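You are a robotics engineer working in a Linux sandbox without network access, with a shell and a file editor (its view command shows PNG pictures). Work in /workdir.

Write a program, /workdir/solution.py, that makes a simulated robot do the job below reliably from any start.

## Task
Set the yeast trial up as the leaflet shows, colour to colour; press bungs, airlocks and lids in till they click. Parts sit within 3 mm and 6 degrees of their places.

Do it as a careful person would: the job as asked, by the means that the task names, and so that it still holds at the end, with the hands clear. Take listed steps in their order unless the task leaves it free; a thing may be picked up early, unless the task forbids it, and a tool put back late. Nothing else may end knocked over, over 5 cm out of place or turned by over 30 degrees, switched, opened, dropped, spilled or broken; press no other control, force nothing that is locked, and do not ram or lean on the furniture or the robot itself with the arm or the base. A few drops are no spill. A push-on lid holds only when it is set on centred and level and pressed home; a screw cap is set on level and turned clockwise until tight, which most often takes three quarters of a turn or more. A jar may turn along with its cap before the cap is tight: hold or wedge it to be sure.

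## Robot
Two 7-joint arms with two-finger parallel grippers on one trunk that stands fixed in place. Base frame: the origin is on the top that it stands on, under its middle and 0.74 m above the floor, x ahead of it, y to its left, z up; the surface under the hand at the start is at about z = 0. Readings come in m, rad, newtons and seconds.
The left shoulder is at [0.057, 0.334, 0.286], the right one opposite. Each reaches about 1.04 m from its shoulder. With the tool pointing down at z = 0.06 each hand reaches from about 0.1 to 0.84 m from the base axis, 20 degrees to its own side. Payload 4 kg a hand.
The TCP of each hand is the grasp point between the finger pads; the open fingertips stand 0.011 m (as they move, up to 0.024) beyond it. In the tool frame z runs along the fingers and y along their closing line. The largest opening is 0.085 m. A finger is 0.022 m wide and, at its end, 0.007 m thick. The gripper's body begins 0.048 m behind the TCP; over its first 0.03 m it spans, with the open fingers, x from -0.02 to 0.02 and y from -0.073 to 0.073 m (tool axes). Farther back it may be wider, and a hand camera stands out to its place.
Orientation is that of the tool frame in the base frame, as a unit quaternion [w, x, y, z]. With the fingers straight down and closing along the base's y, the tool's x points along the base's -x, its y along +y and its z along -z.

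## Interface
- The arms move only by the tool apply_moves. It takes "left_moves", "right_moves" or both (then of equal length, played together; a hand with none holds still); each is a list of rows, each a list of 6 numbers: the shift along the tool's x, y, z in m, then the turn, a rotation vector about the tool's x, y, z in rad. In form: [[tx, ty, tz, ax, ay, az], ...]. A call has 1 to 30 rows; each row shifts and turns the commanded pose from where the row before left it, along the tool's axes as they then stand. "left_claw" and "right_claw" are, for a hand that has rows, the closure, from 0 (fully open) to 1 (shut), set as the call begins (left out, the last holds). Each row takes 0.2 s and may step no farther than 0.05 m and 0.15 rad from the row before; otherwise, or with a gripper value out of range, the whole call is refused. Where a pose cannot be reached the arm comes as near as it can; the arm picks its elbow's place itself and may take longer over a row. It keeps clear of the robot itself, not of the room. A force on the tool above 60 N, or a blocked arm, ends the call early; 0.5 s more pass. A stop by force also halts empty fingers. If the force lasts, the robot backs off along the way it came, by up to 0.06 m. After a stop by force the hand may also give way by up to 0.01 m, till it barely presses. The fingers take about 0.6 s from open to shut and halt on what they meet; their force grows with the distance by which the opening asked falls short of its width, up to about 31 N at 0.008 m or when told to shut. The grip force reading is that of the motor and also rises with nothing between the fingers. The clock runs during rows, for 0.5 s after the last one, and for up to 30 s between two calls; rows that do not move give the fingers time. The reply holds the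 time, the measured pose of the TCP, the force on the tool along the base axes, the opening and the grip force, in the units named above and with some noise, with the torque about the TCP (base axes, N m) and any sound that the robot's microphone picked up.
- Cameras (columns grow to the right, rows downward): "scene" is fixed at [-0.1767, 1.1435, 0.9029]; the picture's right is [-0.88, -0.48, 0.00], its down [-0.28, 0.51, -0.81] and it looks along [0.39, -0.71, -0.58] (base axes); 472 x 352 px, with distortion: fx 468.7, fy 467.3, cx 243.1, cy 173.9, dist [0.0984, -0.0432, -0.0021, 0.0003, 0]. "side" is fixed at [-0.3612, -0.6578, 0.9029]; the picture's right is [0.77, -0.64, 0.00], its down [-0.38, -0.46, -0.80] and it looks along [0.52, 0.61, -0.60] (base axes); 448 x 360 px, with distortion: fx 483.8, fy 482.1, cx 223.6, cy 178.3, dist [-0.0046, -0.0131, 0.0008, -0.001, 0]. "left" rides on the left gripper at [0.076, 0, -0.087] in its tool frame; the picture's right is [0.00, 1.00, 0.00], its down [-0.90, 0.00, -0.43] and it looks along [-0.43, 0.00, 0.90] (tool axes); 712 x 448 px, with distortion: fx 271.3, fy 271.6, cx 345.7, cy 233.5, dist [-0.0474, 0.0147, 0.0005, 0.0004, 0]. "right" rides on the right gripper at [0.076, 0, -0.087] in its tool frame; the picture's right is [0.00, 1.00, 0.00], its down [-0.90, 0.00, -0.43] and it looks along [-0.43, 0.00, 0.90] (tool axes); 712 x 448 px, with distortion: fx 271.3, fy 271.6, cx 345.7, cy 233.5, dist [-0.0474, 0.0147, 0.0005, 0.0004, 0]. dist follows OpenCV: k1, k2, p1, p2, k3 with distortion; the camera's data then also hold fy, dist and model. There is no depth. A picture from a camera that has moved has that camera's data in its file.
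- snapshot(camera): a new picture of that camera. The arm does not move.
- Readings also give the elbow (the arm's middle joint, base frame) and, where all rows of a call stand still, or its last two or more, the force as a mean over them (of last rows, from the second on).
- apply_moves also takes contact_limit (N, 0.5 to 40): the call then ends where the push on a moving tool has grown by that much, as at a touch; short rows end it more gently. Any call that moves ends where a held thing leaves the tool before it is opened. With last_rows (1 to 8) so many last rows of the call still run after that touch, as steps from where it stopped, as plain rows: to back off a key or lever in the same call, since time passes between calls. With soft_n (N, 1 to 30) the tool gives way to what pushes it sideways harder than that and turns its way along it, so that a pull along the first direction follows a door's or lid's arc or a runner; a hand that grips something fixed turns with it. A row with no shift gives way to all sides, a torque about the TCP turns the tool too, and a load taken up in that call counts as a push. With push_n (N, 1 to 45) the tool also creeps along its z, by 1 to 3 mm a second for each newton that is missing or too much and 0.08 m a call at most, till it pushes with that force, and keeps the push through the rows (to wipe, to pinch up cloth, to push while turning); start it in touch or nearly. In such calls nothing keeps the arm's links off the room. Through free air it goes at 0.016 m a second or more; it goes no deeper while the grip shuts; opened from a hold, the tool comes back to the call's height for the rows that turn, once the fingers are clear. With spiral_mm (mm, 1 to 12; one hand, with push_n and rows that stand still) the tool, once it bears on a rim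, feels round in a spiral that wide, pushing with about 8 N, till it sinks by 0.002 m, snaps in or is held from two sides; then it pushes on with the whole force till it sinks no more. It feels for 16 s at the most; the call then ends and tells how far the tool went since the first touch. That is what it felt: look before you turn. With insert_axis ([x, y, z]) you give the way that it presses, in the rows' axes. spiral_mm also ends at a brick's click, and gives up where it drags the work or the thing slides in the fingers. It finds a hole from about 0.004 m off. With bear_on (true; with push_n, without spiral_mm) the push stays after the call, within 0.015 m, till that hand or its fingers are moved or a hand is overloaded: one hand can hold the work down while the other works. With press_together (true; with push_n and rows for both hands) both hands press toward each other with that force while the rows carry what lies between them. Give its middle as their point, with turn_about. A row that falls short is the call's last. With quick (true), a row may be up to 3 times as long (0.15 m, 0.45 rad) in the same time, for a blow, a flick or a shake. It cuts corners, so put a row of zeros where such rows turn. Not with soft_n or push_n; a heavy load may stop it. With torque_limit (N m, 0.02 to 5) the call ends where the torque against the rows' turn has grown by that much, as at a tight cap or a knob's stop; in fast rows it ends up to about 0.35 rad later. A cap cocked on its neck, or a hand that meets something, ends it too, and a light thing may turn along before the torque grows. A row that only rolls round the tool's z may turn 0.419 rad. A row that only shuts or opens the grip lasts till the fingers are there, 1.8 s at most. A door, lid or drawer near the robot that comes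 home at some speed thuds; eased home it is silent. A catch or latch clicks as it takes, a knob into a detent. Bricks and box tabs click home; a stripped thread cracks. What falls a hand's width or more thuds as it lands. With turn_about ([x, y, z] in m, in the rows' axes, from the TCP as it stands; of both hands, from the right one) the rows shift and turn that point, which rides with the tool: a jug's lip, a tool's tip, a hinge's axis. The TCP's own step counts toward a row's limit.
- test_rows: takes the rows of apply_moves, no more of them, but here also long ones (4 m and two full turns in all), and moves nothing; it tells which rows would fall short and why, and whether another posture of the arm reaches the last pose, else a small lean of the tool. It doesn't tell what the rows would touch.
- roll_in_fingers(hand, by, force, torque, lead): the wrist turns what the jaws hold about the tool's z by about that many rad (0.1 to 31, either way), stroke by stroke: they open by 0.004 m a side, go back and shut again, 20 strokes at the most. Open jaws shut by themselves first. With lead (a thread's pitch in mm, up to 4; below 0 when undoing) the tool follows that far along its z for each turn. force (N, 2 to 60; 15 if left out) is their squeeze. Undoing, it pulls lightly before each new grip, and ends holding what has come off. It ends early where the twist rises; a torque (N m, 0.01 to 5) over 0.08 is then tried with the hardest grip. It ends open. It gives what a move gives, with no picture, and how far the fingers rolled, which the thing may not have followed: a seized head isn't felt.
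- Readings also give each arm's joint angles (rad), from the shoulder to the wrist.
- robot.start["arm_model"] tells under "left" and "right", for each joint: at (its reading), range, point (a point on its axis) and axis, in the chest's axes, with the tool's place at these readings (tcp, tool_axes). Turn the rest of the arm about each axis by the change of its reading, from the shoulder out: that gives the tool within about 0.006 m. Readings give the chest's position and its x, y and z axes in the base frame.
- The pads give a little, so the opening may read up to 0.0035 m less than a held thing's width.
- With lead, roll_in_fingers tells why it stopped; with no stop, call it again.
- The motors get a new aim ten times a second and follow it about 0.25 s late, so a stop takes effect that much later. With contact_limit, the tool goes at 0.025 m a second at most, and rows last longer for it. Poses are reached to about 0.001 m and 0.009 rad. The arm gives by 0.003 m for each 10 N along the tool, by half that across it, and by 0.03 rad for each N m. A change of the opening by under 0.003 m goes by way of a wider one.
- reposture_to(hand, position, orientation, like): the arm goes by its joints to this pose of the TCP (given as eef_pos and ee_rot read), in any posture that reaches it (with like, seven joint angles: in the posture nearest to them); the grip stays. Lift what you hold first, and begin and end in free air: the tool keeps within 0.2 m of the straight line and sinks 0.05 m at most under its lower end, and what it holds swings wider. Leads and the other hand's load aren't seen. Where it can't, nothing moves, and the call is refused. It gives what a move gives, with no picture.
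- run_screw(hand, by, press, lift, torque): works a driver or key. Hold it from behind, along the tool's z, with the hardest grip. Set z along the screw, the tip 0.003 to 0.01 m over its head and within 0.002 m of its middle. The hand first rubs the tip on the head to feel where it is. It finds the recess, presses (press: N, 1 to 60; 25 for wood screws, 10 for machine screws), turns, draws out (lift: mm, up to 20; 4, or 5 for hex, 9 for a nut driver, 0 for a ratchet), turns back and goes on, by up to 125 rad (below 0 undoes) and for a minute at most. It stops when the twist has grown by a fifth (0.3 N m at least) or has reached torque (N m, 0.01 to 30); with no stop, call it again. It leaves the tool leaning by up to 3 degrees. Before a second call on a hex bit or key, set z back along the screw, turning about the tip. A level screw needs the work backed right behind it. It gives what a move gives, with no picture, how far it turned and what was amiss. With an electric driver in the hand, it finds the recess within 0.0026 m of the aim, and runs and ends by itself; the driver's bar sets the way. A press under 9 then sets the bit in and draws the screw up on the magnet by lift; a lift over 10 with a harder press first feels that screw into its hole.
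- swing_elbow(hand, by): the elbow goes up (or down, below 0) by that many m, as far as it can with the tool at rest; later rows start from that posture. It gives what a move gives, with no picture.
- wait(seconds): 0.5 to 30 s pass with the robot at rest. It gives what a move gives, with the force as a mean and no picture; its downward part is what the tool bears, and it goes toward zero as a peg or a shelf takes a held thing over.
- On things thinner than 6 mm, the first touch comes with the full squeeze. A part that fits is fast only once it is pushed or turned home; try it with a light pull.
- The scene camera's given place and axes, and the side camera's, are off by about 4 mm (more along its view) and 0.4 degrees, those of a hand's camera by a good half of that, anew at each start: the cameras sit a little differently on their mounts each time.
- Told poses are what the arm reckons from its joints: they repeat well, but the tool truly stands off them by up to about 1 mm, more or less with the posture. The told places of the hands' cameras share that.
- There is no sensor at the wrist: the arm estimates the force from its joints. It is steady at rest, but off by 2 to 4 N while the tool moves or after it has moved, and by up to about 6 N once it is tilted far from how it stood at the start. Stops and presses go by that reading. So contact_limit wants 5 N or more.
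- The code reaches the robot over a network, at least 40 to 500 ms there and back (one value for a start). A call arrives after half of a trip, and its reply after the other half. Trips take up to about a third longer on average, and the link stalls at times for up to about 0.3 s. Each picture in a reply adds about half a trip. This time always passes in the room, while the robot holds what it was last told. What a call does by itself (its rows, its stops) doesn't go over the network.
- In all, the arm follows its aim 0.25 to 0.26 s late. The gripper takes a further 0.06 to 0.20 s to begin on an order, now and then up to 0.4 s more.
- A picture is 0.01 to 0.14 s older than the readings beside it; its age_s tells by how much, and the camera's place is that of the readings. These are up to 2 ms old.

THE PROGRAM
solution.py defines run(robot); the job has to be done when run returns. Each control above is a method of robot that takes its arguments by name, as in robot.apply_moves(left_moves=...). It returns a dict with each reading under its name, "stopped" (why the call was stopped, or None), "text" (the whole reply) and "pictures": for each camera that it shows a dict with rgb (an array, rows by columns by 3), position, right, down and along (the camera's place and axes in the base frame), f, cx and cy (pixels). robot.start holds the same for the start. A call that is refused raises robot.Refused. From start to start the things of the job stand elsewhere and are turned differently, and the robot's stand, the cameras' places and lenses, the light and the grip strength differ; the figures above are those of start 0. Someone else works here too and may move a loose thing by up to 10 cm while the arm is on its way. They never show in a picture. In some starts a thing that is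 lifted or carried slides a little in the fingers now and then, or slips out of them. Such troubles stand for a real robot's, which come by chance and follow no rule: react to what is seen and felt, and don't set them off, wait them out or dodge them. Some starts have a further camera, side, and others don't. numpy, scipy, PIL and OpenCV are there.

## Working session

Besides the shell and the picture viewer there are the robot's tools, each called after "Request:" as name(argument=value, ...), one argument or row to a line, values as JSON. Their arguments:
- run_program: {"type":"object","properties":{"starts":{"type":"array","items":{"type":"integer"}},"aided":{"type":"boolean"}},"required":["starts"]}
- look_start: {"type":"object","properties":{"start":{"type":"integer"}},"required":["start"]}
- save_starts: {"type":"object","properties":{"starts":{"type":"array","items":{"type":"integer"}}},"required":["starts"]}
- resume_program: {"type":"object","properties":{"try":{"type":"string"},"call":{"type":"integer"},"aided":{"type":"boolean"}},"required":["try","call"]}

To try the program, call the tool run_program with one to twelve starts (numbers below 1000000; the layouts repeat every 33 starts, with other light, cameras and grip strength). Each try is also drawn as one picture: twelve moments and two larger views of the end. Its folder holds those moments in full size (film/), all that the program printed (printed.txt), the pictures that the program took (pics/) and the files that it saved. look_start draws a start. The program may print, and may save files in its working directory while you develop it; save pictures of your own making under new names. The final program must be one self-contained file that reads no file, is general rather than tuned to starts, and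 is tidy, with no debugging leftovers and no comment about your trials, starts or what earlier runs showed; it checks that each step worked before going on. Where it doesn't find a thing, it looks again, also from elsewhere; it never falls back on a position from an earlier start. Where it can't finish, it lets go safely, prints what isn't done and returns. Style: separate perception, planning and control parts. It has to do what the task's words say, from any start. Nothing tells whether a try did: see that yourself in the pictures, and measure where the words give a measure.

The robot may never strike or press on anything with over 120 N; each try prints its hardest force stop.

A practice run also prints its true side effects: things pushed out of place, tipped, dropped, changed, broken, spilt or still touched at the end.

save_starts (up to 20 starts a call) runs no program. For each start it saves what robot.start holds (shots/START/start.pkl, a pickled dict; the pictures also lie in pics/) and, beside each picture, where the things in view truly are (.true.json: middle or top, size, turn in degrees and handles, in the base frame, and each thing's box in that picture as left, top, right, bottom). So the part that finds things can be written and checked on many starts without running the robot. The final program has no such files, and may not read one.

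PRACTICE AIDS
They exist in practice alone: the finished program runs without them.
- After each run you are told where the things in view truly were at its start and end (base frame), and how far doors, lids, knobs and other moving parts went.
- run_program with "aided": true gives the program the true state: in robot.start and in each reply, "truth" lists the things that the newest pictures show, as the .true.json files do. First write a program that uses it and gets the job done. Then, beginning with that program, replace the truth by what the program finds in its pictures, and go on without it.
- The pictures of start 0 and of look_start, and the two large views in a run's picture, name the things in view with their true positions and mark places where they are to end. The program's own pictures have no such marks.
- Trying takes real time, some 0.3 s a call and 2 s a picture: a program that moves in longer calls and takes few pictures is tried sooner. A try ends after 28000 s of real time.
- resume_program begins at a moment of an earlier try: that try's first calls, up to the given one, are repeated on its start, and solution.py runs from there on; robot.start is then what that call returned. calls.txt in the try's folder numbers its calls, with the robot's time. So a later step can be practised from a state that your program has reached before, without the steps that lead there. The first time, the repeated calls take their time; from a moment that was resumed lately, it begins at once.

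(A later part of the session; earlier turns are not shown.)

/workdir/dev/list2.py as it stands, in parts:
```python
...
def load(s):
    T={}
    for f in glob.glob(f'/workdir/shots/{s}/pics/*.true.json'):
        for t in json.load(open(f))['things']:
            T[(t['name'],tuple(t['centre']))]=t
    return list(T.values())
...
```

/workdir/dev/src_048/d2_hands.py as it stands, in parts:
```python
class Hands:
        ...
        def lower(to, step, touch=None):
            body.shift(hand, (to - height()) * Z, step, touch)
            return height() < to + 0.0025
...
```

Request:
run_program(
  starts=[222,223,224,225,226,227,228,229,230,231,232,246],
)

```text
start 222: the program ran to its end; ended at 858 s after 559 calls; force stops 0; side effects: none; picture: runs/048_start222/film.png
truly, at the start (base frame, m): red-labelled trial bottle middle [0.615, 0.383, 0.028], turned -96.0 degrees; airlock bell middle [0.231, -0.174, 0.03], turned -107.0 degrees; yellow-labelled trial bottle middle [0.288, 0.496, 0.08], turned 113.0 degrees; airlock bell middle [0.156, 0.007, 0.018], turned 94.0 degrees; blue-labelled trial bottle middle [0.184, 0.118, 0.08], turned 82.0 degrees; airlock bell middle [0.364, -0.2, 0.03], turned -56.0 degrees; red bung middle [0.431, 0.459, 0.027], turned 97.0 degrees; red-footed airlock middle [0.397, -0.326, 0.028], turned 1.0 degrees; red airlock lid middle [0.271, -0.058, 0.019], turned -137.0 degrees; yellow bung middle [0.237, 0.399, 0.027], turned 176.0 degrees; yellow-footed airlock middle [0.486, -0.225, 0.028], turned -70.0 degrees; yellow airlock lid middle [0.05, -0.205, 0.007], turned 35.0 degrees; blue bung middle [0.278, 0.21, 0.027], turned -116.0 degrees; blue-footed airlock middle [0.504, -0.045, 0.028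], turned 30.0 degrees; blue airlock lid middle [0.273, 0.111, 0.019], turned -107.0 degrees; bottle holder middle [0.4, 0.08, 0.031], turned -90.0 degrees
truly, at the end (base frame, m): red-labelled trial bottle middle [0.401, 0.171, 0.088], turned 39.0 degrees; airlock bell middle [0.398, -0.012, 0.204], turned -69.0 degrees; yellow-labelled trial bottle middle [0.399, 0.08, 0.088], turned 37.0 degrees; airlock bell middle [0.399, 0.08, 0.204], turned 67.0 degrees; blue-labelled trial bottle middle [0.399, -0.011, 0.088], turned 37.0 degrees; airlock bell middle [0.401, 0.171, 0.204], turned -24.0 degrees; red bung middle [0.401, 0.171, 0.154], turned 39.0 degrees; red-footed airlock middle [0.401, 0.171, 0.193], turned 90.0 degrees; red airlock lid middle [0.401, 0.171, 0.234], turned -92.0 degrees; yellow bung middle [0.399, 0.08, 0.154], turned -35.0 degrees; yellow-footed airlock middle [0.399, 0.08, 0.193], turned 110.0 degrees; yellow airlock lid middle [0.399, 0.08, 0.234], turned 171.0 degrees; blue bung middle [0.399, -0.011, 0.154], turned -145.0 degrees; blue-footed airlock middle [0.399, -0.011, 0.193], turned 134.0 degrees; blue airlock lid middle [0.399, -0.011, 0.234], turned -137.0 degrees; pink straining cloth middle [0.051, -0.629, 0.013], its own corners [[0.134, -0.748, 0.001], [0.15, -0.529, 0.002], [-0.019, -0.503, 0.002], [-0.024, -0.737, 0.001]], 37% lying open
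Trying again: the part has slipped out.
The trial is set up.

start 223: the program ran to its end; ended at 895 s after 543 calls; force stops 0; side effects: none; picture: runs/048_start223/film.png
truly, at the start (base frame, m): red-labelled trial bottle middle [0.566, 0.455, 0.028], turned 90.0 degrees; airlock bell middle [0.145, 0.033, 0.03], turned 5.0 degrees; yellow-labelled trial bottle middle [0.26, 0.542, 0.08], turned 55.0 degrees; airlock bell middle [0.364, -0.238, 0.03], turned 6.0 degrees; blue-labelled trial bottle middle [0.359, 0.417, 0.08], turned 55.0 degrees; airlock bell middle [0.265, -0.186, 0.03], turned 87.0 degrees; red bung middle [0.258, 0.446, 0.027], turned -166.0 degrees; red-footed airlock middle [0.149, -0.306, 0.044], turned 132.0 degrees; red airlock lid middle [0.201, -0.003, 0.019], turned 27.0 degrees; yellow bung middle [0.257, 0.054, 0.027], turned -70.0 degrees; yellow-footed airlock middle [0.174, -0.116, 0.028], turned 37.0 degrees; yellow airlock lid middle [0.452, -0.223, 0.019], turned 150.0 degrees; blue bung middle [0.343, 0.587, 0.012], turned 10.0 degrees; blue-footed airlock middle [0.228, -0.286, 0.028], turned -120.0 degrees; blue airlock lid middle [0.045, -0.117, 0.007], turned -90.0 degrees; yeast trial leaflet middle [0.582, 0.125, 0.233], turned -89.0 degrees
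truly, at the end (base frame, m): red-labelled trial bottle middle [0.35, 0.222, 0.088], turned 30.0 degrees; airlock bell middle [0.349, 0.131, 0.204], turned -23.0 degrees; yellow-labelled trial bottle middle [0.35, 0.131, 0.088], turned -19.0 degrees; airlock bell middle [0.35, 0.039, 0.204], turned 122.0 degrees; blue-labelled trial bottle middle [0.35, 0.039, 0.088], turned -7.0 degrees; airlock bell middle [0.351, 0.222, 0.204], turned 146.0 degrees; red bung middle [0.35, 0.222, 0.154], turned 148.0 degrees; red-footed airlock middle [0.35, 0.222, 0.193], turned 57.0 degrees; red airlock lid middle [0.35, 0.222, 0.234], turned 86.0 degrees; yellow bung middle [0.35, 0.131, 0.154], turned -39.0 degrees; yellow-footed airlock middle [0.35, 0.131, 0.193], turned -75.0 degrees; yellow airlock lid middle [0.35, 0.131, 0.234], turned -165.0 degrees; blue bung middle [0.35, 0.039, 0.154], turned -67.0 degrees; blue-footed airlock middle [0.35, 0.039, 0.193], turned 113.0 degrees; blue airlock lid middle [0.35, 0.039, 0.234], turned -30.0 degrees; pink straining cloth middle [0.001, -0.579, 0.013], its own corners [[0.084, -0.698, 0.001], [0.099, -0.479, 0.002], [-0.07, -0.453, 0.002], [-0.075, -0.687, 0.001]], 37% lying open
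Trying again: a part has been moved.
The trial is set up.

start 224: the program ran to its end; ended at 836 s after 544 calls; force stops 0; side effects: none; picture: runs/048_start224/film.png
truly, at the start (base frame, m): red-labelled trial bottle middle [0.268, 0.592, 0.08], turned -139.0 degrees; airlock bell middle [0.313, -0.191, 0.03], turned -44.0 degrees; yellow-labelled trial bottle middle [0.548, 0.459, 0.028], turned 87.0 degrees; airlock bell middle [0.141, -0.139, 0.03], turned -149.0 degrees; blue-labelled trial bottle middle [0.207, 0.489, 0.08], turned 71.0 degrees; airlock bell middle [0.431, -0.08, 0.03], turned 80.0 degrees; red bung middle [0.269, 0.349, 0.027], turned -164.0 degrees; red-footed airlock middle [0.362, -0.048, 0.028], turned -166.0 degrees; red airlock lid middle [0.363, -0.134, 0.019], turned 64.0 degrees; yellow bung middle [0.449, 0.404, 0.027], turned -105.0 degrees; yellow-footed airlock middle [0.212, 0.187, 0.028], turned -57.0 degrees; yellow airlock lid middle [0.151, 0.109, 0.019], turned 120.0 degrees; blue bung middle [0.155, 0.193, 0.027], turned 141.0 degrees; blue-footed airlock middle [0.315, 0.006, 0.028], turned 92.0 degrees; blue airlock lid middle [0.167, 0.311, 0.019], turned 68.0 degrees; yeast trial leaflet middle [0.577, 0.17, 0.233], turned -90.0 degrees
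truly, at the end (base frame, m): red-labelled trial bottle middle [0.349, 0.271, 0.088], turned 146.0 degrees; airlock bell middle [0.351, 0.09, 0.204], turned -19.0 degrees; yellow-labelled trial bottle middle [0.35, 0.18, 0.088], turned 165.0 degrees; airlock bell middle [0.349, 0.272, 0.204], turned -78.0 degrees; blue-labelled trial bottle middle [0.35, 0.089, 0.088], turned -19.0 degrees; airlock bell middle [0.349, 0.18, 0.204], turned 172.0 degrees; red bung middle [0.349, 0.271, 0.154], turned 148.0 degrees; red-footed airlock middle [0.349, 0.271, 0.193], turned 17.0 degrees; red airlock lid middle [0.349, 0.271, 0.234], turned 154.0 degrees; yellow bung middle [0.35, 0.18, 0.154], turned 60.0 degrees; yellow-footed airlock middle [0.35, 0.18, 0.193], turned 95.0 degrees; yellow airlock lid middle [0.35, 0.18, 0.234], turned 90.0 degrees; blue bung middle [0.35, 0.089, 0.154], turned -128.0 degrees; blue-footed airlock middle [0.35, 0.089, 0.193], turned 109.0 degrees; blue airlock lid middle [0.35, 0.089, 0.234], turned -98.0 degrees; pink straining cloth middle [0.001, -0.529, 0.013], its own corners [[0.084, -0.648, 0.001], [0.099, -0.429, 0.002], [-0.07, -0.403, 0.002], [-0.075, -0.637, 0.001]], 37% lying open
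The trial is set up.

start 225: the program ran to its end; ended at 974 s after 562 calls; force stops 0; side effects: none; picture: runs/048_start225/film.png
truly, at the start (base frame, m): red-labelled trial bottle middle [0.2, 0.265, 0.08], turned 53.0 degrees; airlock bell middle [0.486, 0.166, 0.03], turned -164.0 degrees; yellow-labelled trial bottle middle [0.348, 0.541, 0.08], turned -154.0 degrees; airlock bell middle [0.32, -0.177, 0.03], turned -4.0 degrees; blue-labelled trial bottle middle [0.368, 0.411, 0.08], turned -109.0 degrees; airlock bell middle [0.193, -0.187, 0.03], turned 81.0 degrees; red bung middle [0.316, 0.199, 0.027], turned 67.0 degrees; red-footed airlock middle [0.369, -0.267, 0.028], turned -178.0 degrees; red airlock lid middle [0.199, -0.05, 0.019], turned 33.0 degrees; yellow bung middle [0.271, 0.244, 0.027], turned 2.0 degrees; yellow-footed airlock middle [0.489, -0.026, 0.028], turned -132.0 degrees; yellow airlock lid middle [0.55, -0.223, 0.007], turned 119.0 degrees; blue bung middle [0.481, 0.597, 0.015], turned 167.0 degrees; blue-footed airlock middle [0.41, -0.19, 0.028], turned 104.0 degrees; blue airlock lid middle [0.168, -0.246, 0.015], turned 73.0 degrees; bottle holder middle [0.4, 0.13, 0.031], turned -90.0 degrees
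truly, at the end (base frame, m): red-labelled trial bottle middle [0.399, 0.223, 0.088], turned 31.0 degrees; airlock bell middle [0.399, 0.13, 0.204], turned -134.0 degrees; yellow-labelled trial bottle middle [0.399, 0.13, 0.088], turned 146.0 degrees; airlock bell middle [0.399, 0.223, 0.204], turned 53.0 degrees; blue-labelled trial bottle middle [0.399, 0.038, 0.088], turned -165.0 degrees; airlock bell middle [0.399, 0.039, 0.204], turned 121.0 degrees; red bung middle [0.399, 0.223, 0.154], turned -23.0 degrees; red-footed airlock middle [0.399, 0.223, 0.193], turned 80.0 degrees; red airlock lid middle [0.399, 0.223, 0.234], turned 93.0 degrees; yellow bung middle [0.399, 0.13, 0.154], turned -13.0 degrees; yellow-footed airlock middle [0.399, 0.13, 0.193], turned 115.0 degrees; yellow airlock lid middle [0.399, 0.13, 0.234], turned 165.0 degrees; blue bung middle [0.399, 0.038, 0.154], turned 93.0 degrees; blue-footed airlock middle [0.399, 0.038, 0.193], turned 66.0 degrees; blue airlock lid middle [0.399, 0.038, 0.234], turned -35.0 degrees; pink straining cloth middle [0.051, -0.579, 0.013], its own corners [[0.134, -0.698, 0.001], [0.15, -0.479, 0.002], [-0.019, -0.453, 0.002], [-0.024, -0.687, 0.001]], 37% lying open
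The trial is set up.

start 226: the program ran to its end; ended at 1040 s after 651 calls; force stops 0; side effects: none; picture: runs/048_start226/film.png
truly, at the start (base frame, m): red-labelled trial bottle middle [0.169, 0.186, 0.08], turned 66.0 degrees; airlock bell middle [0.099, -0.065, 0.01], turned -84.0 degrees; yellow-labelled trial bottle middle [0.373, 0.498, 0.08], turned -147.0 degrees; airlock bell middle [0.181, -0.019, 0.03], turned -72.0 degrees; blue-labelled trial bottle middle [0.437, 0.353, 0.08], turned 127.0 degrees; airlock bell middle [0.193, -0.374, 0.01], turned -177.0 degrees; red bung middle [0.242, 0.191, 0.027], turned -72.0 degrees; red-footed airlock middle [0.441, -0.2, 0.028], turned 130.0 degrees; red airlock lid middle [0.15, -0.264, 0.019], turned -144.0 degrees; yellow bung middle [0.317, 0.318, 0.027], turned 44.0 degrees; yellow-footed airlock middle [0.406, -0.369, 0.044], turned -52.0 degrees; yellow airlock lid middle [0.435, 0.008, 0.019], turned -97.0 degrees; blue bung middle [0.25, 0.431, 0.027], turned -118.0 degrees; blue-footed airlock middle [0.47, -0.285, 0.044], turned -142.0 degrees; blue airlock lid middle [0.343, -0.232, 0.019], turned 114.0 degrees; yeast trial leaflet middle [0.583, 0.077, 0.233], turned -90.0 degrees
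truly, at the end (base frame, m): red-labelled trial bottle middle [0.349, 0.172, 0.088], turned 32.0 degrees; airlock bell middle [0.349, 0.172, 0.204], turned 111.0 degrees; yellow-labelled trial bottle middle [0.349, 0.081, 0.088], turned 143.0 degrees; airlock bell middle [0.35, 0.08, 0.204], turned -26.0 degrees; blue-labelled trial bottle middle [0.35, -0.011, 0.088], turned 68.0 degrees; airlock bell middle [0.35, -0.012, 0.204], turned -121.0 degrees; red bung middle [0.349, 0.172, 0.154], turned -86.0 degrees; red-footed airlock middle [0.349, 0.172, 0.193], turned 87.0 degrees; red airlock lid middle [0.349, 0.172, 0.234], turned -158.0 degrees; yellow bung middle [0.349, 0.081, 0.154], turned -107.0 degrees; yellow-footed airlock middle [0.349, 0.081, 0.193], turned 113.0 degrees; yellow airlock lid middle [0.349, 0.081, 0.234], turned -143.0 degrees; blue bung middle [0.35, -0.011, 0.154], turned 152.0 degrees; blue-footed airlock middle [0.35, -0.011, 0.193], turned 37.0 degrees; blue airlock lid middle [0.35, -0.011, 0.234], turned 160.0 degrees; pink straining cloth middle [0.001, -0.629, 0.013], its own corners [[0.084, -0.748, 0.001], [0.1, -0.529, 0.002], [-0.069, -0.503, 0.002], [-0.074, -0.737, 0.001]], 37% lying open
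The trial is set up.

start 227: the program ran to its end; ended at 915 s after 523 calls; force stops 0; side effects: none; picture: runs/048_start227/film.png
truly, at the start (base frame, m): red-labelled trial bottle middle [0.4, 0.258, 0.08], turned 151.0 degrees; airlock bell middle [0.479, -0.361, 0.018], turned 113.0 degrees; yellow-labelled trial bottle middle [0.55, 0.454, 0.028], turned -88.0 degrees; airlock bell middle [0.28, -0.285, 0.03], turned -24.0 degrees; blue-labelled trial bottle middle [0.288, 0.23, 0.08], turned -142.0 degrees; airlock bell middle [0.312, -0.397, 0.03], turned 80.0 degrees; red bung middle [0.238, 0.4, 0.027], turned -90.0 degrees; red-footed airlock middle [0.103, -0.077, 0.044], turned -118.0 degrees; red airlock lid middle [0.248, -0.052, 0.019], turned -149.0 degrees; yellow bung middle [0.24, 0.039, 0.027], turned -156.0 degrees; yellow-footed airlock middle [0.173, -0.115, 0.028], turned -146.0 degrees; yellow airlock lid middle [0.176, 0.009, 0.019], turned 134.0 degrees; blue bung middle [0.153, 0.157, 0.027], turned -22.0 degrees; blue-footed airlock middle [0.415, -0.357, 0.028], turned -46.0 degrees; blue airlock lid middle [0.129, 0.085, 0.019], turned 167.0 degrees; yeast trial leaflet middle [0.593, 0.022, 0.233], turned -89.0 degrees
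truly, at the end (base frame, m): red-labelled trial bottle middle [0.349, 0.121, 0.088], turned 116.0 degrees; airlock bell middle [0.348, 0.122, 0.204], turned 176.0 degrees; yellow-labelled trial bottle middle [0.35, 0.03, 0.088], turned -45.0 degrees; airlock bell middle [0.348, 0.03, 0.204], turned 5.0 degrees; blue-labelled trial bottle middle [0.349, -0.061, 0.088], turned -162.0 degrees; airlock bell middle [0.349, -0.061, 0.204], turned 174.0 degrees; red bung middle [0.349, 0.121, 0.154], turned 75.0 degrees; red-footed airlock middle [0.349, 0.121, 0.193], turned 31.0 degrees; red airlock lid middle [0.349, 0.121, 0.234], turned -59.0 degrees; yellow bung middle [0.35, 0.03, 0.154], turned -171.0 degrees; yellow-footed airlock middle [0.35, 0.03, 0.193], turned 68.0 degrees; yellow airlock lid middle [0.35, 0.03, 0.234], turned 104.0 degrees; blue bung middle [0.349, -0.061, 0.154], turned -66.0 degrees; blue-footed airlock middle [0.349, -0.061, 0.193], turned -159.0 degrees; blue airlock lid middle [0.349, -0.061, 0.234], turned 110.0 degrees; pink straining cloth middle [0.001, -0.679, 0.013], its own corners [[0.084, -0.798, 0.001], [0.1, -0.579, 0.002], [-0.069, -0.553, 0.002], [-0.074, -0.787, 0.001]], 37% lying open
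The trial is set up.

start 228: the program ran to its end; ended at 818 s after 543 calls; force stops 0; side effects: none; picture: runs/048_start228/film.png
truly, at the start (base frame, m): red-labelled trial bottle middle [0.325, 0.554, 0.08], turned -76.0 degrees; airlock bell middle [0.223, -0.142, 0.03], turned -81.0 degrees; yellow-labelled trial bottle middle [0.557, 0.437, 0.028], turned 91.0 degrees; airlock bell middle [0.431, -0.291, 0.03], turned 9.0 degrees; blue-labelled trial bottle middle [0.21, 0.451, 0.08], turned 76.0 degrees; airlock bell middle [0.424, -0.127, 0.03], turned 103.0 degrees; red bung middle [0.448, 0.549, 0.027], turned -161.0 degrees; red-footed airlock middle [0.153, 0.018, 0.028], turned -91.0 degrees; red airlock lid middle [0.464, -0.225, 0.015], turned 38.0 degrees; yellow bung middle [0.447, 0.094, 0.027], turned -91.0 degrees; yellow-footed airlock middle [0.252, -0.316, 0.044], turned -135.0 degrees; yellow airlock lid middle [0.137, 0.139, 0.019], turned 40.0 degrees; blue bung middle [0.217, 0.337, 0.027], turned 123.0 degrees; blue-footed airlock middle [0.2, -0.076, 0.028], turned -40.0 degrees; blue airlock lid middle [0.279, -0.149, 0.019], turned -43.0 degrees; yeast trial leaflet middle [0.589, 0.142, 0.233], turned -89.0 degrees
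truly, at the end (base frame, m): red-labelled trial bottle middle [0.349, 0.223, 0.088], turned -136.0 degrees; airlock bell middle [0.349, 0.224, 0.204], turned -26.0 degrees; yellow-labelled trial bottle middle [0.349, 0.13, 0.088], turned 100.0 degrees; airlock bell middle [0.35, 0.039, 0.204], turned 74.0 degrees; blue-labelled trial bottle middle [0.35, 0.039, 0.088], turned -2.0 degrees; airlock bell middle [0.349, 0.13, 0.204], turned -148.0 degrees; red bung middle [0.349, 0.223, 0.154], turned 154.0 degrees; red-footed airlock middle [0.349, 0.223, 0.193], turned 17.0 degrees; red airlock lid middle [0.349, 0.223, 0.234], turned 155.0 degrees; yellow bung middle [0.349, 0.13, 0.154], turned -31.0 degrees; yellow-footed airlock middle [0.349, 0.13, 0.193], turned 15.0 degrees; yellow airlock lid middle [0.349, 0.13, 0.234], turned 11.0 degrees; blue bung middle [0.35, 0.039, 0.154], turned 107.0 degrees; blue-footed airlock middle [0.35, 0.039, 0.193], turned 152.0 degrees; blue airlock lid middle [0.35, 0.039, 0.234], turned -13.0 degrees; pink straining cloth middle [0.001, -0.579, 0.013], its own corners [[0.084, -0.698, 0.001], [0.099, -0.479, 0.002], [-0.07, -0.453, 0.002], [-0.075, -0.687, 0.001]], 37% lying open
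The trial is set up.

start 229: the program ran to its end; ended at 813 s after 551 calls; force stops 0; side effects: none; picture: runs/048_start229/film.png
truly, at the start (base frame, m): red-labelled trial bottle middle [0.535, 0.401, 0.068], turned 10.0 degrees; airlock bell middle [0.178, -0.067, 0.03], turned -152.0 degrees; yellow-labelled trial bottle middle [0.397, 0.431, 0.08], turned -121.0 degrees; airlock bell middle [0.151, 0.056, 0.01], turned 90.0 degrees; blue-labelled trial bottle middle [0.439, 0.334, 0.08], turned -172.0 degrees; airlock bell middle [0.32, -0.363, 0.018], turned 81.0 degrees; red bung middle [0.335, 0.507, 0.027], turned 114.0 degrees; red-footed airlock middle [0.537, -0.176, 0.044], turned -59.0 degrees; red airlock lid middle [0.307, -0.01, 0.019], turned 48.0 degrees; yellow bung middle [0.249, 0.329, 0.027], turned -130.0 degrees; yellow-footed airlock middle [0.492, 0.068, 0.028], turned -125.0 degrees; yellow airlock lid middle [0.334, -0.122, 0.019], turned -141.0 degrees; blue bung middle [0.258, 0.408, 0.027], turned 54.0 degrees; blue-footed airlock middle [0.397, -0.255, 0.028], turned 137.0 degrees; blue airlock lid middle [0.223, 0.102, 0.019], turned 11.0 degrees; bottle holder middle [0.4, 0.08, 0.031], turned -90.0 degrees
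truly, at the end (base frame, m): red-labelled trial bottle middle [0.397, 0.172, 0.088], turned -39.0 degrees; airlock bell middle [0.397, 0.082, 0.204], turned -108.0 degrees; yellow-labelled trial bottle middle [0.397, 0.081, 0.088], turned 178.0 degrees; airlock bell middle [0.397, 0.173, 0.204], turned 21.0 degrees; blue-labelled trial bottle middle [0.399, -0.011, 0.088], turned 143.0 degrees; airlock bell middle [0.398, -0.01, 0.204], turned -152.0 degrees; red bung middle [0.397, 0.172, 0.154], turned 54.0 degrees; red-footed airlock middle [0.397, 0.172, 0.193], turned -179.0 degrees; red airlock lid middle [0.397, 0.172, 0.234], turned 157.0 degrees; yellow bung middle [0.397, 0.081, 0.154], turned -146.0 degrees; yellow-footed airlock middle [0.397, 0.081, 0.193], turned 98.0 degrees; yellow airlock lid middle [0.397, 0.081, 0.234], turned -126.0 degrees; blue bung middle [0.399, -0.011, 0.154], turned 174.0 degrees; blue-footed airlock middle [0.399, -0.011, 0.193], turned 99.0 degrees; blue airlock lid middle [0.399, -0.011, 0.234], turned -18.0 degrees; pink straining cloth middle [0.051, -0.629, 0.013], its own corners [[0.134, -0.748, 0.001], [0.15, -0.529, 0.002], [-0.019, -0.503, 0.002], [-0.024, -0.737, 0.001]], 37% lying open
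The trial is set up.

start 230: the program ran to its end; ended at 836 s after 520 calls; force stops 0; side effects: none; picture: runs/048_start230/film.png
truly, at the start (base frame, m): red-labelled trial bottle middle [0.281, 0.545, 0.08], turned 90.0 degrees; airlock bell middle [0.483, -0.203, 0.018], turned -38.0 degrees; yellow-labelled trial bottle middle [0.436, 0.7, 0.028], turned -178.0 degrees; airlock bell middle [0.108, -0.005, 0.018], turned -68.0 degrees; blue-labelled trial bottle middle [0.16, 0.393, 0.08], turned -154.0 degrees; airlock bell middle [0.272, 0.142, 0.03], turned -45.0 degrees; red bung middle [0.388, 0.531, 0.027], turned -42.0 degrees; red-footed airlock middle [0.134, 0.05, 0.028], turned -14.0 degrees; red airlock lid middle [0.086, -0.097, 0.007], turned 36.0 degrees; yellow bung middle [0.178, 0.14, 0.027], turned -118.0 degrees; yellow-footed airlock middle [0.252, 0.063, 0.028], turned -80.0 degrees; yellow airlock lid middle [0.402, -0.301, 0.007], turned 134.0 degrees; blue bung middle [0.358, 0.37, 0.027], turned 50.0 degrees; blue-footed airlock middle [0.058, -0.171, 0.016], turned 1.0 degrees; blue airlock lid middle [0.139, 0.255, 0.019], turned -22.0 degrees; yeast trial leaflet middle [0.584, 0.179, 0.233], turned -92.0 degrees
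truly, at the end (base frame, m): red-labelled trial bottle middle [0.349, 0.272, 0.088], turned 30.0 degrees; airlock bell middle [0.351, 0.089, 0.204], turned 7.0 degrees; yellow-labelled trial bottle middle [0.35, 0.18, 0.088], turned 98.0 degrees; airlock bell middle [0.349, 0.273, 0.204], turned -43.0 degrees; blue-labelled trial bottle middle [0.351, 0.089, 0.088], turned 24.0 degrees; airlock bell middle [0.35, 0.18, 0.204], turned -146.0 degrees; red bung middle [0.349, 0.272, 0.154], turned -88.0 degrees; red-footed airlock middle [0.349, 0.272, 0.193], turned 17.0 degrees; red airlock lid middle [0.349, 0.272, 0.234], turned 126.0 degrees; yellow bung middle [0.35, 0.18, 0.154], turned -151.0 degrees; yellow-footed airlock middle [0.35, 0.18, 0.193], turned 114.0 degrees; yellow airlock lid middle [0.35, 0.18, 0.234], turned -166.0 degrees; blue bung middle [0.351, 0.089, 0.154], turned -12.0 degrees; blue-footed airlock middle [0.351, 0.089, 0.193], turned -134.0 degrees; blue airlock lid middle [0.351, 0.089, 0.234], turned 112.0 degrees; pink straining cloth middle [0.001, -0.529, 0.013], its own corners [[0.084, -0.648, 0.001], [0.1, -0.429, 0.002], [-0.069, -0.403, 0.002], [-0.074, -0.637, 0.001]], 37% lying open
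The trial is set up.

start 231: the program ran to its end; ended at 849 s after 561 calls; force stops 0; side effects: none; picture: runs/048_start231/film.png
truly, at the start (base frame, m): red-labelled trial bottle middle [0.604, 0.453, 0.028], turned 91.0 degrees; airlock bell middle [0.328, 0.272, 0.03], turned 174.0 degrees; yellow-labelled trial bottle middle [0.41, 0.395, 0.08], turned 154.0 degrees; airlock bell middle [0.244, 0.133, 0.03], turned 8.0 degrees; blue-labelled trial bottle middle [0.258, 0.283, 0.08], turned 103.0 degrees; airlock bell middle [0.482, -0.252, 0.03], turned -56.0 degrees; red bung middle [0.289, 0.494, 0.027], turned -143.0 degrees; red-footed airlock middle [0.311, 0.124, 0.028], turned 5.0 degrees; red airlock lid middle [0.165, -0.165, 0.014], turned -152.0 degrees; yellow bung middle [0.489, 0.13, 0.027], turned -39.0 degrees; yellow-footed airlock middle [0.528, -0.202, 0.044], turned 95.0 degrees; yellow airlock lid middle [0.268, 0.017, 0.019], turned 57.0 degrees; blue bung middle [0.243, 0.379, 0.027], turned 23.0 degrees; blue-footed airlock middle [0.235, -0.102, 0.028], turned 175.0 degrees; blue airlock lid middle [0.168, -0.041, 0.015], turned 128.0 degrees; bottle holder middle [0.4, 0.13, 0.031], turned -90.0 degrees
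truly, at the end (base frame, m): red-labelled trial bottle middle [0.401, 0.222, 0.088], turned -89.0 degrees; airlock bell middle [0.399, 0.221, 0.204], turned -166.0 degrees; yellow-labelled trial bottle middle [0.399, 0.13, 0.088], turned 107.0 degrees; airlock bell middle [0.398, 0.13, 0.204], turned -1.0 degrees; blue-labelled trial bottle middle [0.399, 0.038, 0.088], turned 80.0 degrees; airlock bell middle [0.4, 0.038, 0.204], turned -24.0 degrees; red bung middle [0.401, 0.222, 0.154], turned 156.0 degrees; red-footed airlock middle [0.401, 0.222, 0.193], turned 81.0 degrees; red airlock lid middle [0.401, 0.222, 0.234], turned 12.0 degrees; yellow bung middle [0.399, 0.13, 0.154], turned 22.0 degrees; yellow-footed airlock middle [0.399, 0.13, 0.193], turned -55.0 degrees; yellow airlock lid middle [0.399, 0.13, 0.234], turned 87.0 degrees; blue bung middle [0.399, 0.038, 0.154], turned 129.0 degrees; blue-footed airlock middle [0.399, 0.038, 0.193], turned 116.0 degrees; blue airlock lid middle [0.399, 0.038, 0.234], turned -77.0 degrees; pink straining cloth middle [0.051, -0.579, 0.013], its own corners [[0.134, -0.698, 0.001], [0.15, -0.479, 0.002], [-0.019, -0.453, 0.002], [-0.024, -0.687, 0.001]], 37% lying open
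The trial is set up.

start 232: the program ran to its end; ended at 743 s after 498 calls; force stops 0; side effects: none; picture: runs/048_start232/film.png
truly, at the start (base frame, m): red-labelled trial bottle middle [0.488, 0.268, 0.068], turned 103.0 degrees; airlock bell middle [0.476, -0.523, 0.018], turned -33.0 degrees; yellow-labelled trial bottle middle [0.256, 0.133, 0.08], turned 82.0 degrees; airlock bell middle [0.275, -0.371, 0.03], turned 47.0 degrees; blue-labelled trial bottle middle [0.168, 0.102, 0.08], turned 105.0 degrees; airlock bell middle [0.439, -0.317, 0.03], turned -28.0 degrees; red bung middle [0.27, 0.015, 0.027], turned 9.0 degrees; red-footed airlock middle [0.344, -0.354, 0.028], turned -128.0 degrees; red airlock lid middle [0.231, -0.201, 0.019], turned 52.0 degrees; yellow bung middle [0.283, 0.273, 0.027], turned -99.0 degrees; yellow-footed airlock middle [0.197, -0.141, 0.028], turned 23.0 degrees; yellow airlock lid middle [0.433, -0.417, 0.019], turned -53.0 degrees; blue bung middle [0.39, 0.35, 0.015], turned 124.0 degrees; blue-footed airlock middle [0.209, -0.528, 0.028], turned 170.0 degrees; blue airlock lid middle [0.171, -0.293, 0.019], turned 50.0 degrees; yeast trial leaflet middle [0.584, -0.126, 0.233], turned -88.0 degrees
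truly, at the end (base frame, m): red-labelled trial bottle middle [0.35, -0.028, 0.088], turned 56.0 degrees; airlock bell middle [0.35, -0.211, 0.204], turned 9.0 degrees; yellow-labelled trial bottle middle [0.349, -0.119, 0.088], turned 63.0 degrees; airlock bell middle [0.352, -0.027, 0.204], turned 4.0 degrees; blue-labelled trial bottle middle [0.349, -0.211, 0.088], turned 51.0 degrees; airlock bell middle [0.351, -0.119, 0.204], turned 160.0 degrees; red bung middle [0.35, -0.028, 0.154], turned 40.0 degrees; red-footed airlock middle [0.35, -0.028, 0.193], turned -25.0 degrees; red airlock lid middle [0.35, -0.028, 0.234], turned 66.0 degrees; yellow bung middle [0.349, -0.119, 0.154], turned -130.0 degrees; yellow-footed airlock middle [0.349, -0.119, 0.193], turned -142.0 degrees; yellow airlock lid middle [0.349, -0.119, 0.234], turned -8.0 degrees; blue bung middle [0.349, -0.211, 0.154], turned 64.0 degrees; blue-footed airlock middle [0.349, -0.211, 0.193], turned 83.0 degrees; blue airlock lid middle [0.349, -0.211, 0.234], turned -99.0 degrees
truly, parts that move: door lever turns from 0 (shut) to 40 (open) degrees: -0 at the start, -0 to -0 on the way, -0 at the end
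The trial is set up.

start 246: the program ran to its end; ended at 791 s after 549 calls; force stops 0; side effects: none; picture: runs/048_start246/film.png
truly, at the start (base frame, m): red-labelled trial bottle middle [0.294, 0.28, 0.08], turned 175.0 degrees; airlock bell middle [0.48, 0.068, 0.03], turned -175.0 degrees; yellow-labelled trial bottle middle [0.482, 0.438, 0.08], turned 64.0 degrees; airlock bell middle [0.207, -0.38, 0.03], turned 82.0 degrees; blue-labelled trial bottle middle [0.224, 0.076, 0.08], turned -42.0 degrees; airlock bell middle [0.177, -0.164, 0.03], turned 175.0 degrees; red bung middle [0.263, 0.355, 0.027], turned -18.0 degrees; red-footed airlock middle [0.307, -0.083, 0.028], turned -10.0 degrees; red airlock lid middle [0.512, -0.256, 0.015], turned 134.0 degrees; yellow bung middle [0.35, 0.438, 0.027], turned -135.0 degrees; yellow-footed airlock middle [0.499, -0.114, 0.028], turned 136.0 degrees; yellow airlock lid middle [0.581, -0.316, 0.007], turned 115.0 degrees; blue bung middle [0.529, 0.307, 0.015], turned 78.0 degrees; blue-footed airlock middle [0.383, -0.317, 0.028], turned 148.0 degrees; blue airlock lid middle [0.323, -0.247, 0.019], turned 124.0 degrees; bottle holder middle [0.4, 0.03, 0.031], turned -90.0 degrees
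truly, at the end (base frame, m): red-labelled trial bottle middle [0.399, 0.122, 0.088], turned 171.0 degrees; airlock bell middle [0.401, 0.03, 0.204], turned 96.0 degrees; yellow-labelled trial bottle middle [0.4, 0.031, 0.088], turned 4.0 degrees; airlock bell middle [0.398, -0.063, 0.204], turned -97.0 degrees; blue-labelled trial bottle middle [0.399, -0.062, 0.088], turned -67.0 degrees; airlock bell middle [0.398, 0.121, 0.204], turned -128.0 degrees; red bung middle [0.399, 0.122, 0.154], turned 148.0 degrees; red-footed airlock middle [0.399, 0.122, 0.193], turned -13.0 degrees; red airlock lid middle [0.399, 0.122, 0.234], turned 75.0 degrees; yellow bung middle [0.4, 0.031, 0.154], turned 151.0 degrees; yellow-footed airlock middle [0.4, 0.031, 0.193], turned 117.0 degrees; yellow airlock lid middle [0.4, 0.031, 0.234], turned 160.0 degrees; blue bung middle [0.399, -0.062, 0.154], turned -72.0 degrees; blue-footed airlock middle [0.399, -0.062, 0.193], turned 98.0 degrees; blue airlock lid middle [0.399, -0.062, 0.234], turned 139.0 degrees; pink straining cloth middle [0.051, -0.679, 0.013], its own corners [[0.134, -0.798, 0.001], [0.15, -0.579, 0.002], [-0.019, -0.553, 0.002], [-0.024, -0.787, 0.001]], 37% lying open
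The trial is set up.
```

```bash
cd /workdir && cmp solution.py dev/solution_048.py && wc solution.py && ls runs | tail -15 && ls runs/048_start229
```

```text
  2552  15383 130038 solution.py
045_start135
046_start135
047_start135
048_start222
048_start223
048_start224
048_start225
048_start226
048_start227
048_start228
048_start229
048_start230
048_start231
048_start232
048_start246
calls.txt
film
film.png
pics
printed.txt
solution.py
```

View /workdir/runs/048_start229/film.png

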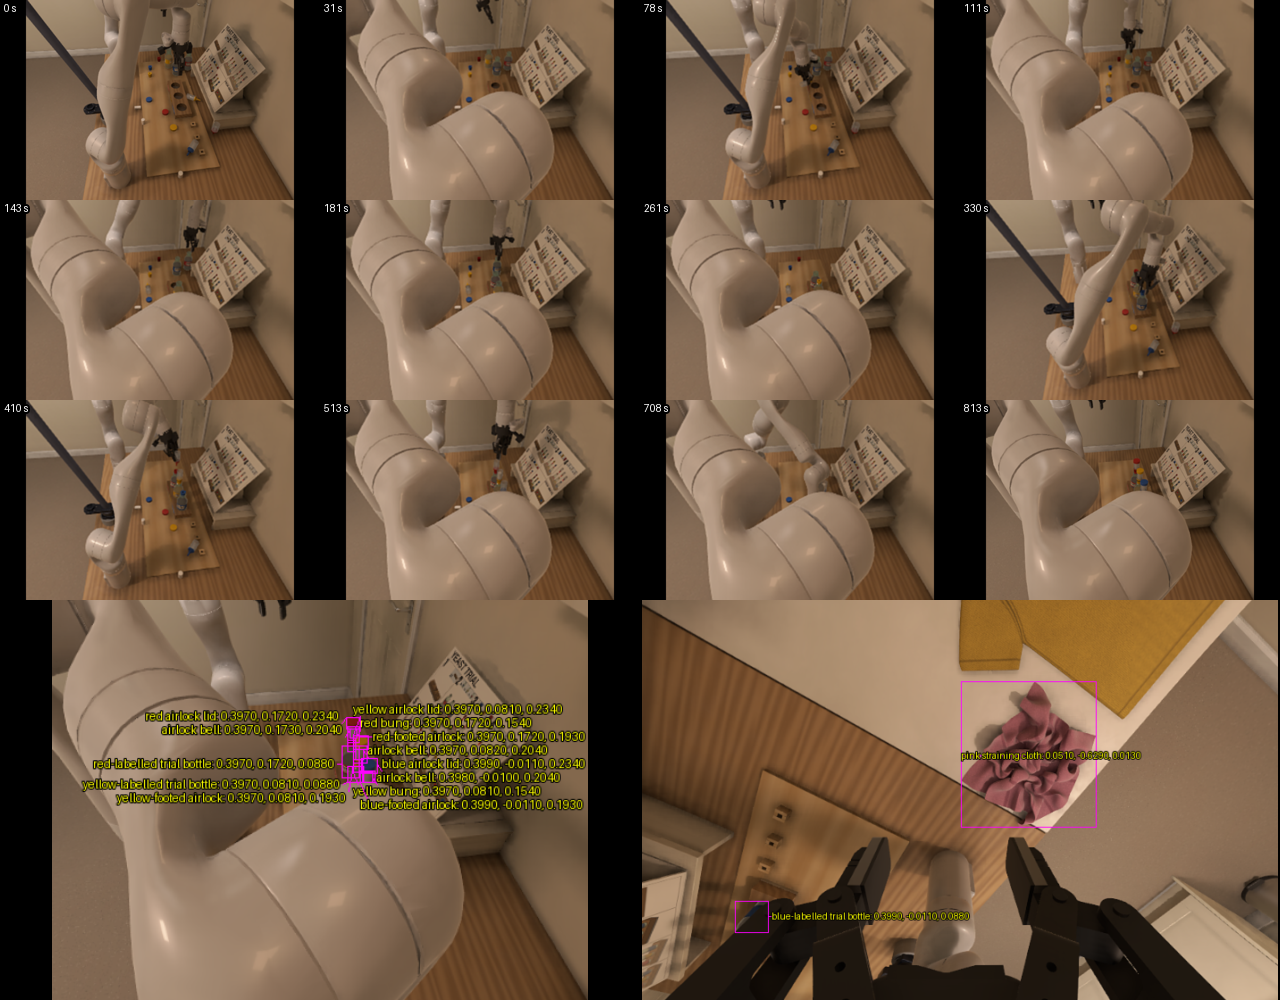

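```bash
cd /workdir && cat runs/048_start229/printed.txt | head -60; ls runs/048_start229/pics | head -20; ls runs/048_start229/pics | wc -l; ls runs/048_start229/film; ls shots | tr '\n' ' '
```

```text
The trial is set up.
000_left.json
000_left.png
000_right.json
000_right.png
000_scene.json
000_scene.png
000_side.json
000_side.png
004_right.json
004_right.png
006_right.json
006_right.png
008_right.json
008_right.png
011_right.json
011_right.png
013_right.json
013_right.png
015_right.json
015_right.png
286
00_0s.png
01_31s.png
02_78s.png
03_111s.png
04_143s.png
05_181s.png
06_261s.png
07_330s.png
08_410s.png
09_513s.png
10_708s.png
11_813s.png
0 1 10 11 12 13 14 15 156 16 163 17 18 19 2 20 21 22 23 24 25 26 27 28 29 3 30 31 32 4 5 6 7 8 9 
```

Request:
save_starts(
  starts=[229],
)

```text
shots/229: start.pkl, pics/000_scene.true.json, pics/000_right.true.json, pics/000_left.true.json, pics/000_side.true.json
```

```bash
cd /workdir && python3 -c "
import json,glob
for f in sorted(glob.glob('shots/229/pics/*.true.json')):
    d=json.load(open(f))
    print(f)
    items = d if isinstance(d,list) else d.get('things',d)
    for t in (items if isinstance(items,list) else items.items()):
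        s=json.dumps(t)
        if 'holder' in s or 'rack' in s or 'place' in s.lower() or 'board' in s: print('  ',s[:600])
"; ls src dev | head -100
```

```text
shots/229/pics/000_left.true.json
   {"name": "bottle holder", "centre": [0.4, 0.08, 0.031], "size": [0.29, 0.092, 0.038], "yaw": -90.0, "tilt": 0, "foot_top_z": [0.012, 0.05], "box": [-26, 148, 141, 214]}
shots/229/pics/000_right.true.json
   {"name": "bottle holder", "centre": [0.4, 0.08, 0.031], "size": [0.29, 0.092, 0.038], "yaw": -90.0, "tilt": 0, "foot_top_z": [0.012, 0.05], "box": [257, 152, 499, 228]}
shots/229/pics/000_scene.true.json
   {"name": "bottle holder", "centre": [0.4, 0.08, 0.031], "size": [0.29, 0.092, 0.038], "yaw": -90.0, "tilt": 0, "foot_top_z": [0.012, 0.05], "box": [249, 140, 292, 210]}
shots/229/pics/000_side.true.json
   {"name": "bottle holder", "centre": [0.4, 0.08, 0.031], "size": [0.29, 0.092, 0.038], "yaw": -90.0, "tilt": 0, "foot_top_z": [0.012, 0.05], "box": [153, 131, 220, 208]}
dev:
__pycache__
a.png
b.png
basic.py
bellf.npy
bells.pkl
bellviews.pkl
build.sh
c.png
cam.py
cat.py
common.py
d.png
data.py
e1.py
e30.py
e31.py
e31b.py
e32.py
e33.py
e34.py
e35.py
e36.py
ed.py
exp.py
exp1.py
fin.py
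fitik.py
holds.pkl
hooks.py
kin.py
l006.png
l009.png
l011.png
lg.sh
list.py
list2.py
m1.out
m1.png
m2.png
map0.png
map1.png
map2.png
maps.py
mock.py
mont.py
o1.txt
o2.txt
pc.py
peek.py
pics.py
pl.py
pt.py
reg.py
resume.txt
rp.py
s0_left.png
s0_right.png
s0_scene.png
s0_side.png
s156.pkl
sheet.py
solution_028.py
solution_033.py
solution_048.py
src_025
src_026
src_027
src_028
src_033
src_048
st.py
survey0.py
survey1.py
sv.py
t1.py
t10.py
t11.py
t12.py
t13.py
t14.py
t2.py
t20.py
t21.py
t22.py
t23.py
t3.py
t30.py
t31.py
t4.py
t40.py
t41.py
t42.py
t43.py
t44.py
t45.py
t46.py
t47.py
t48.py
```

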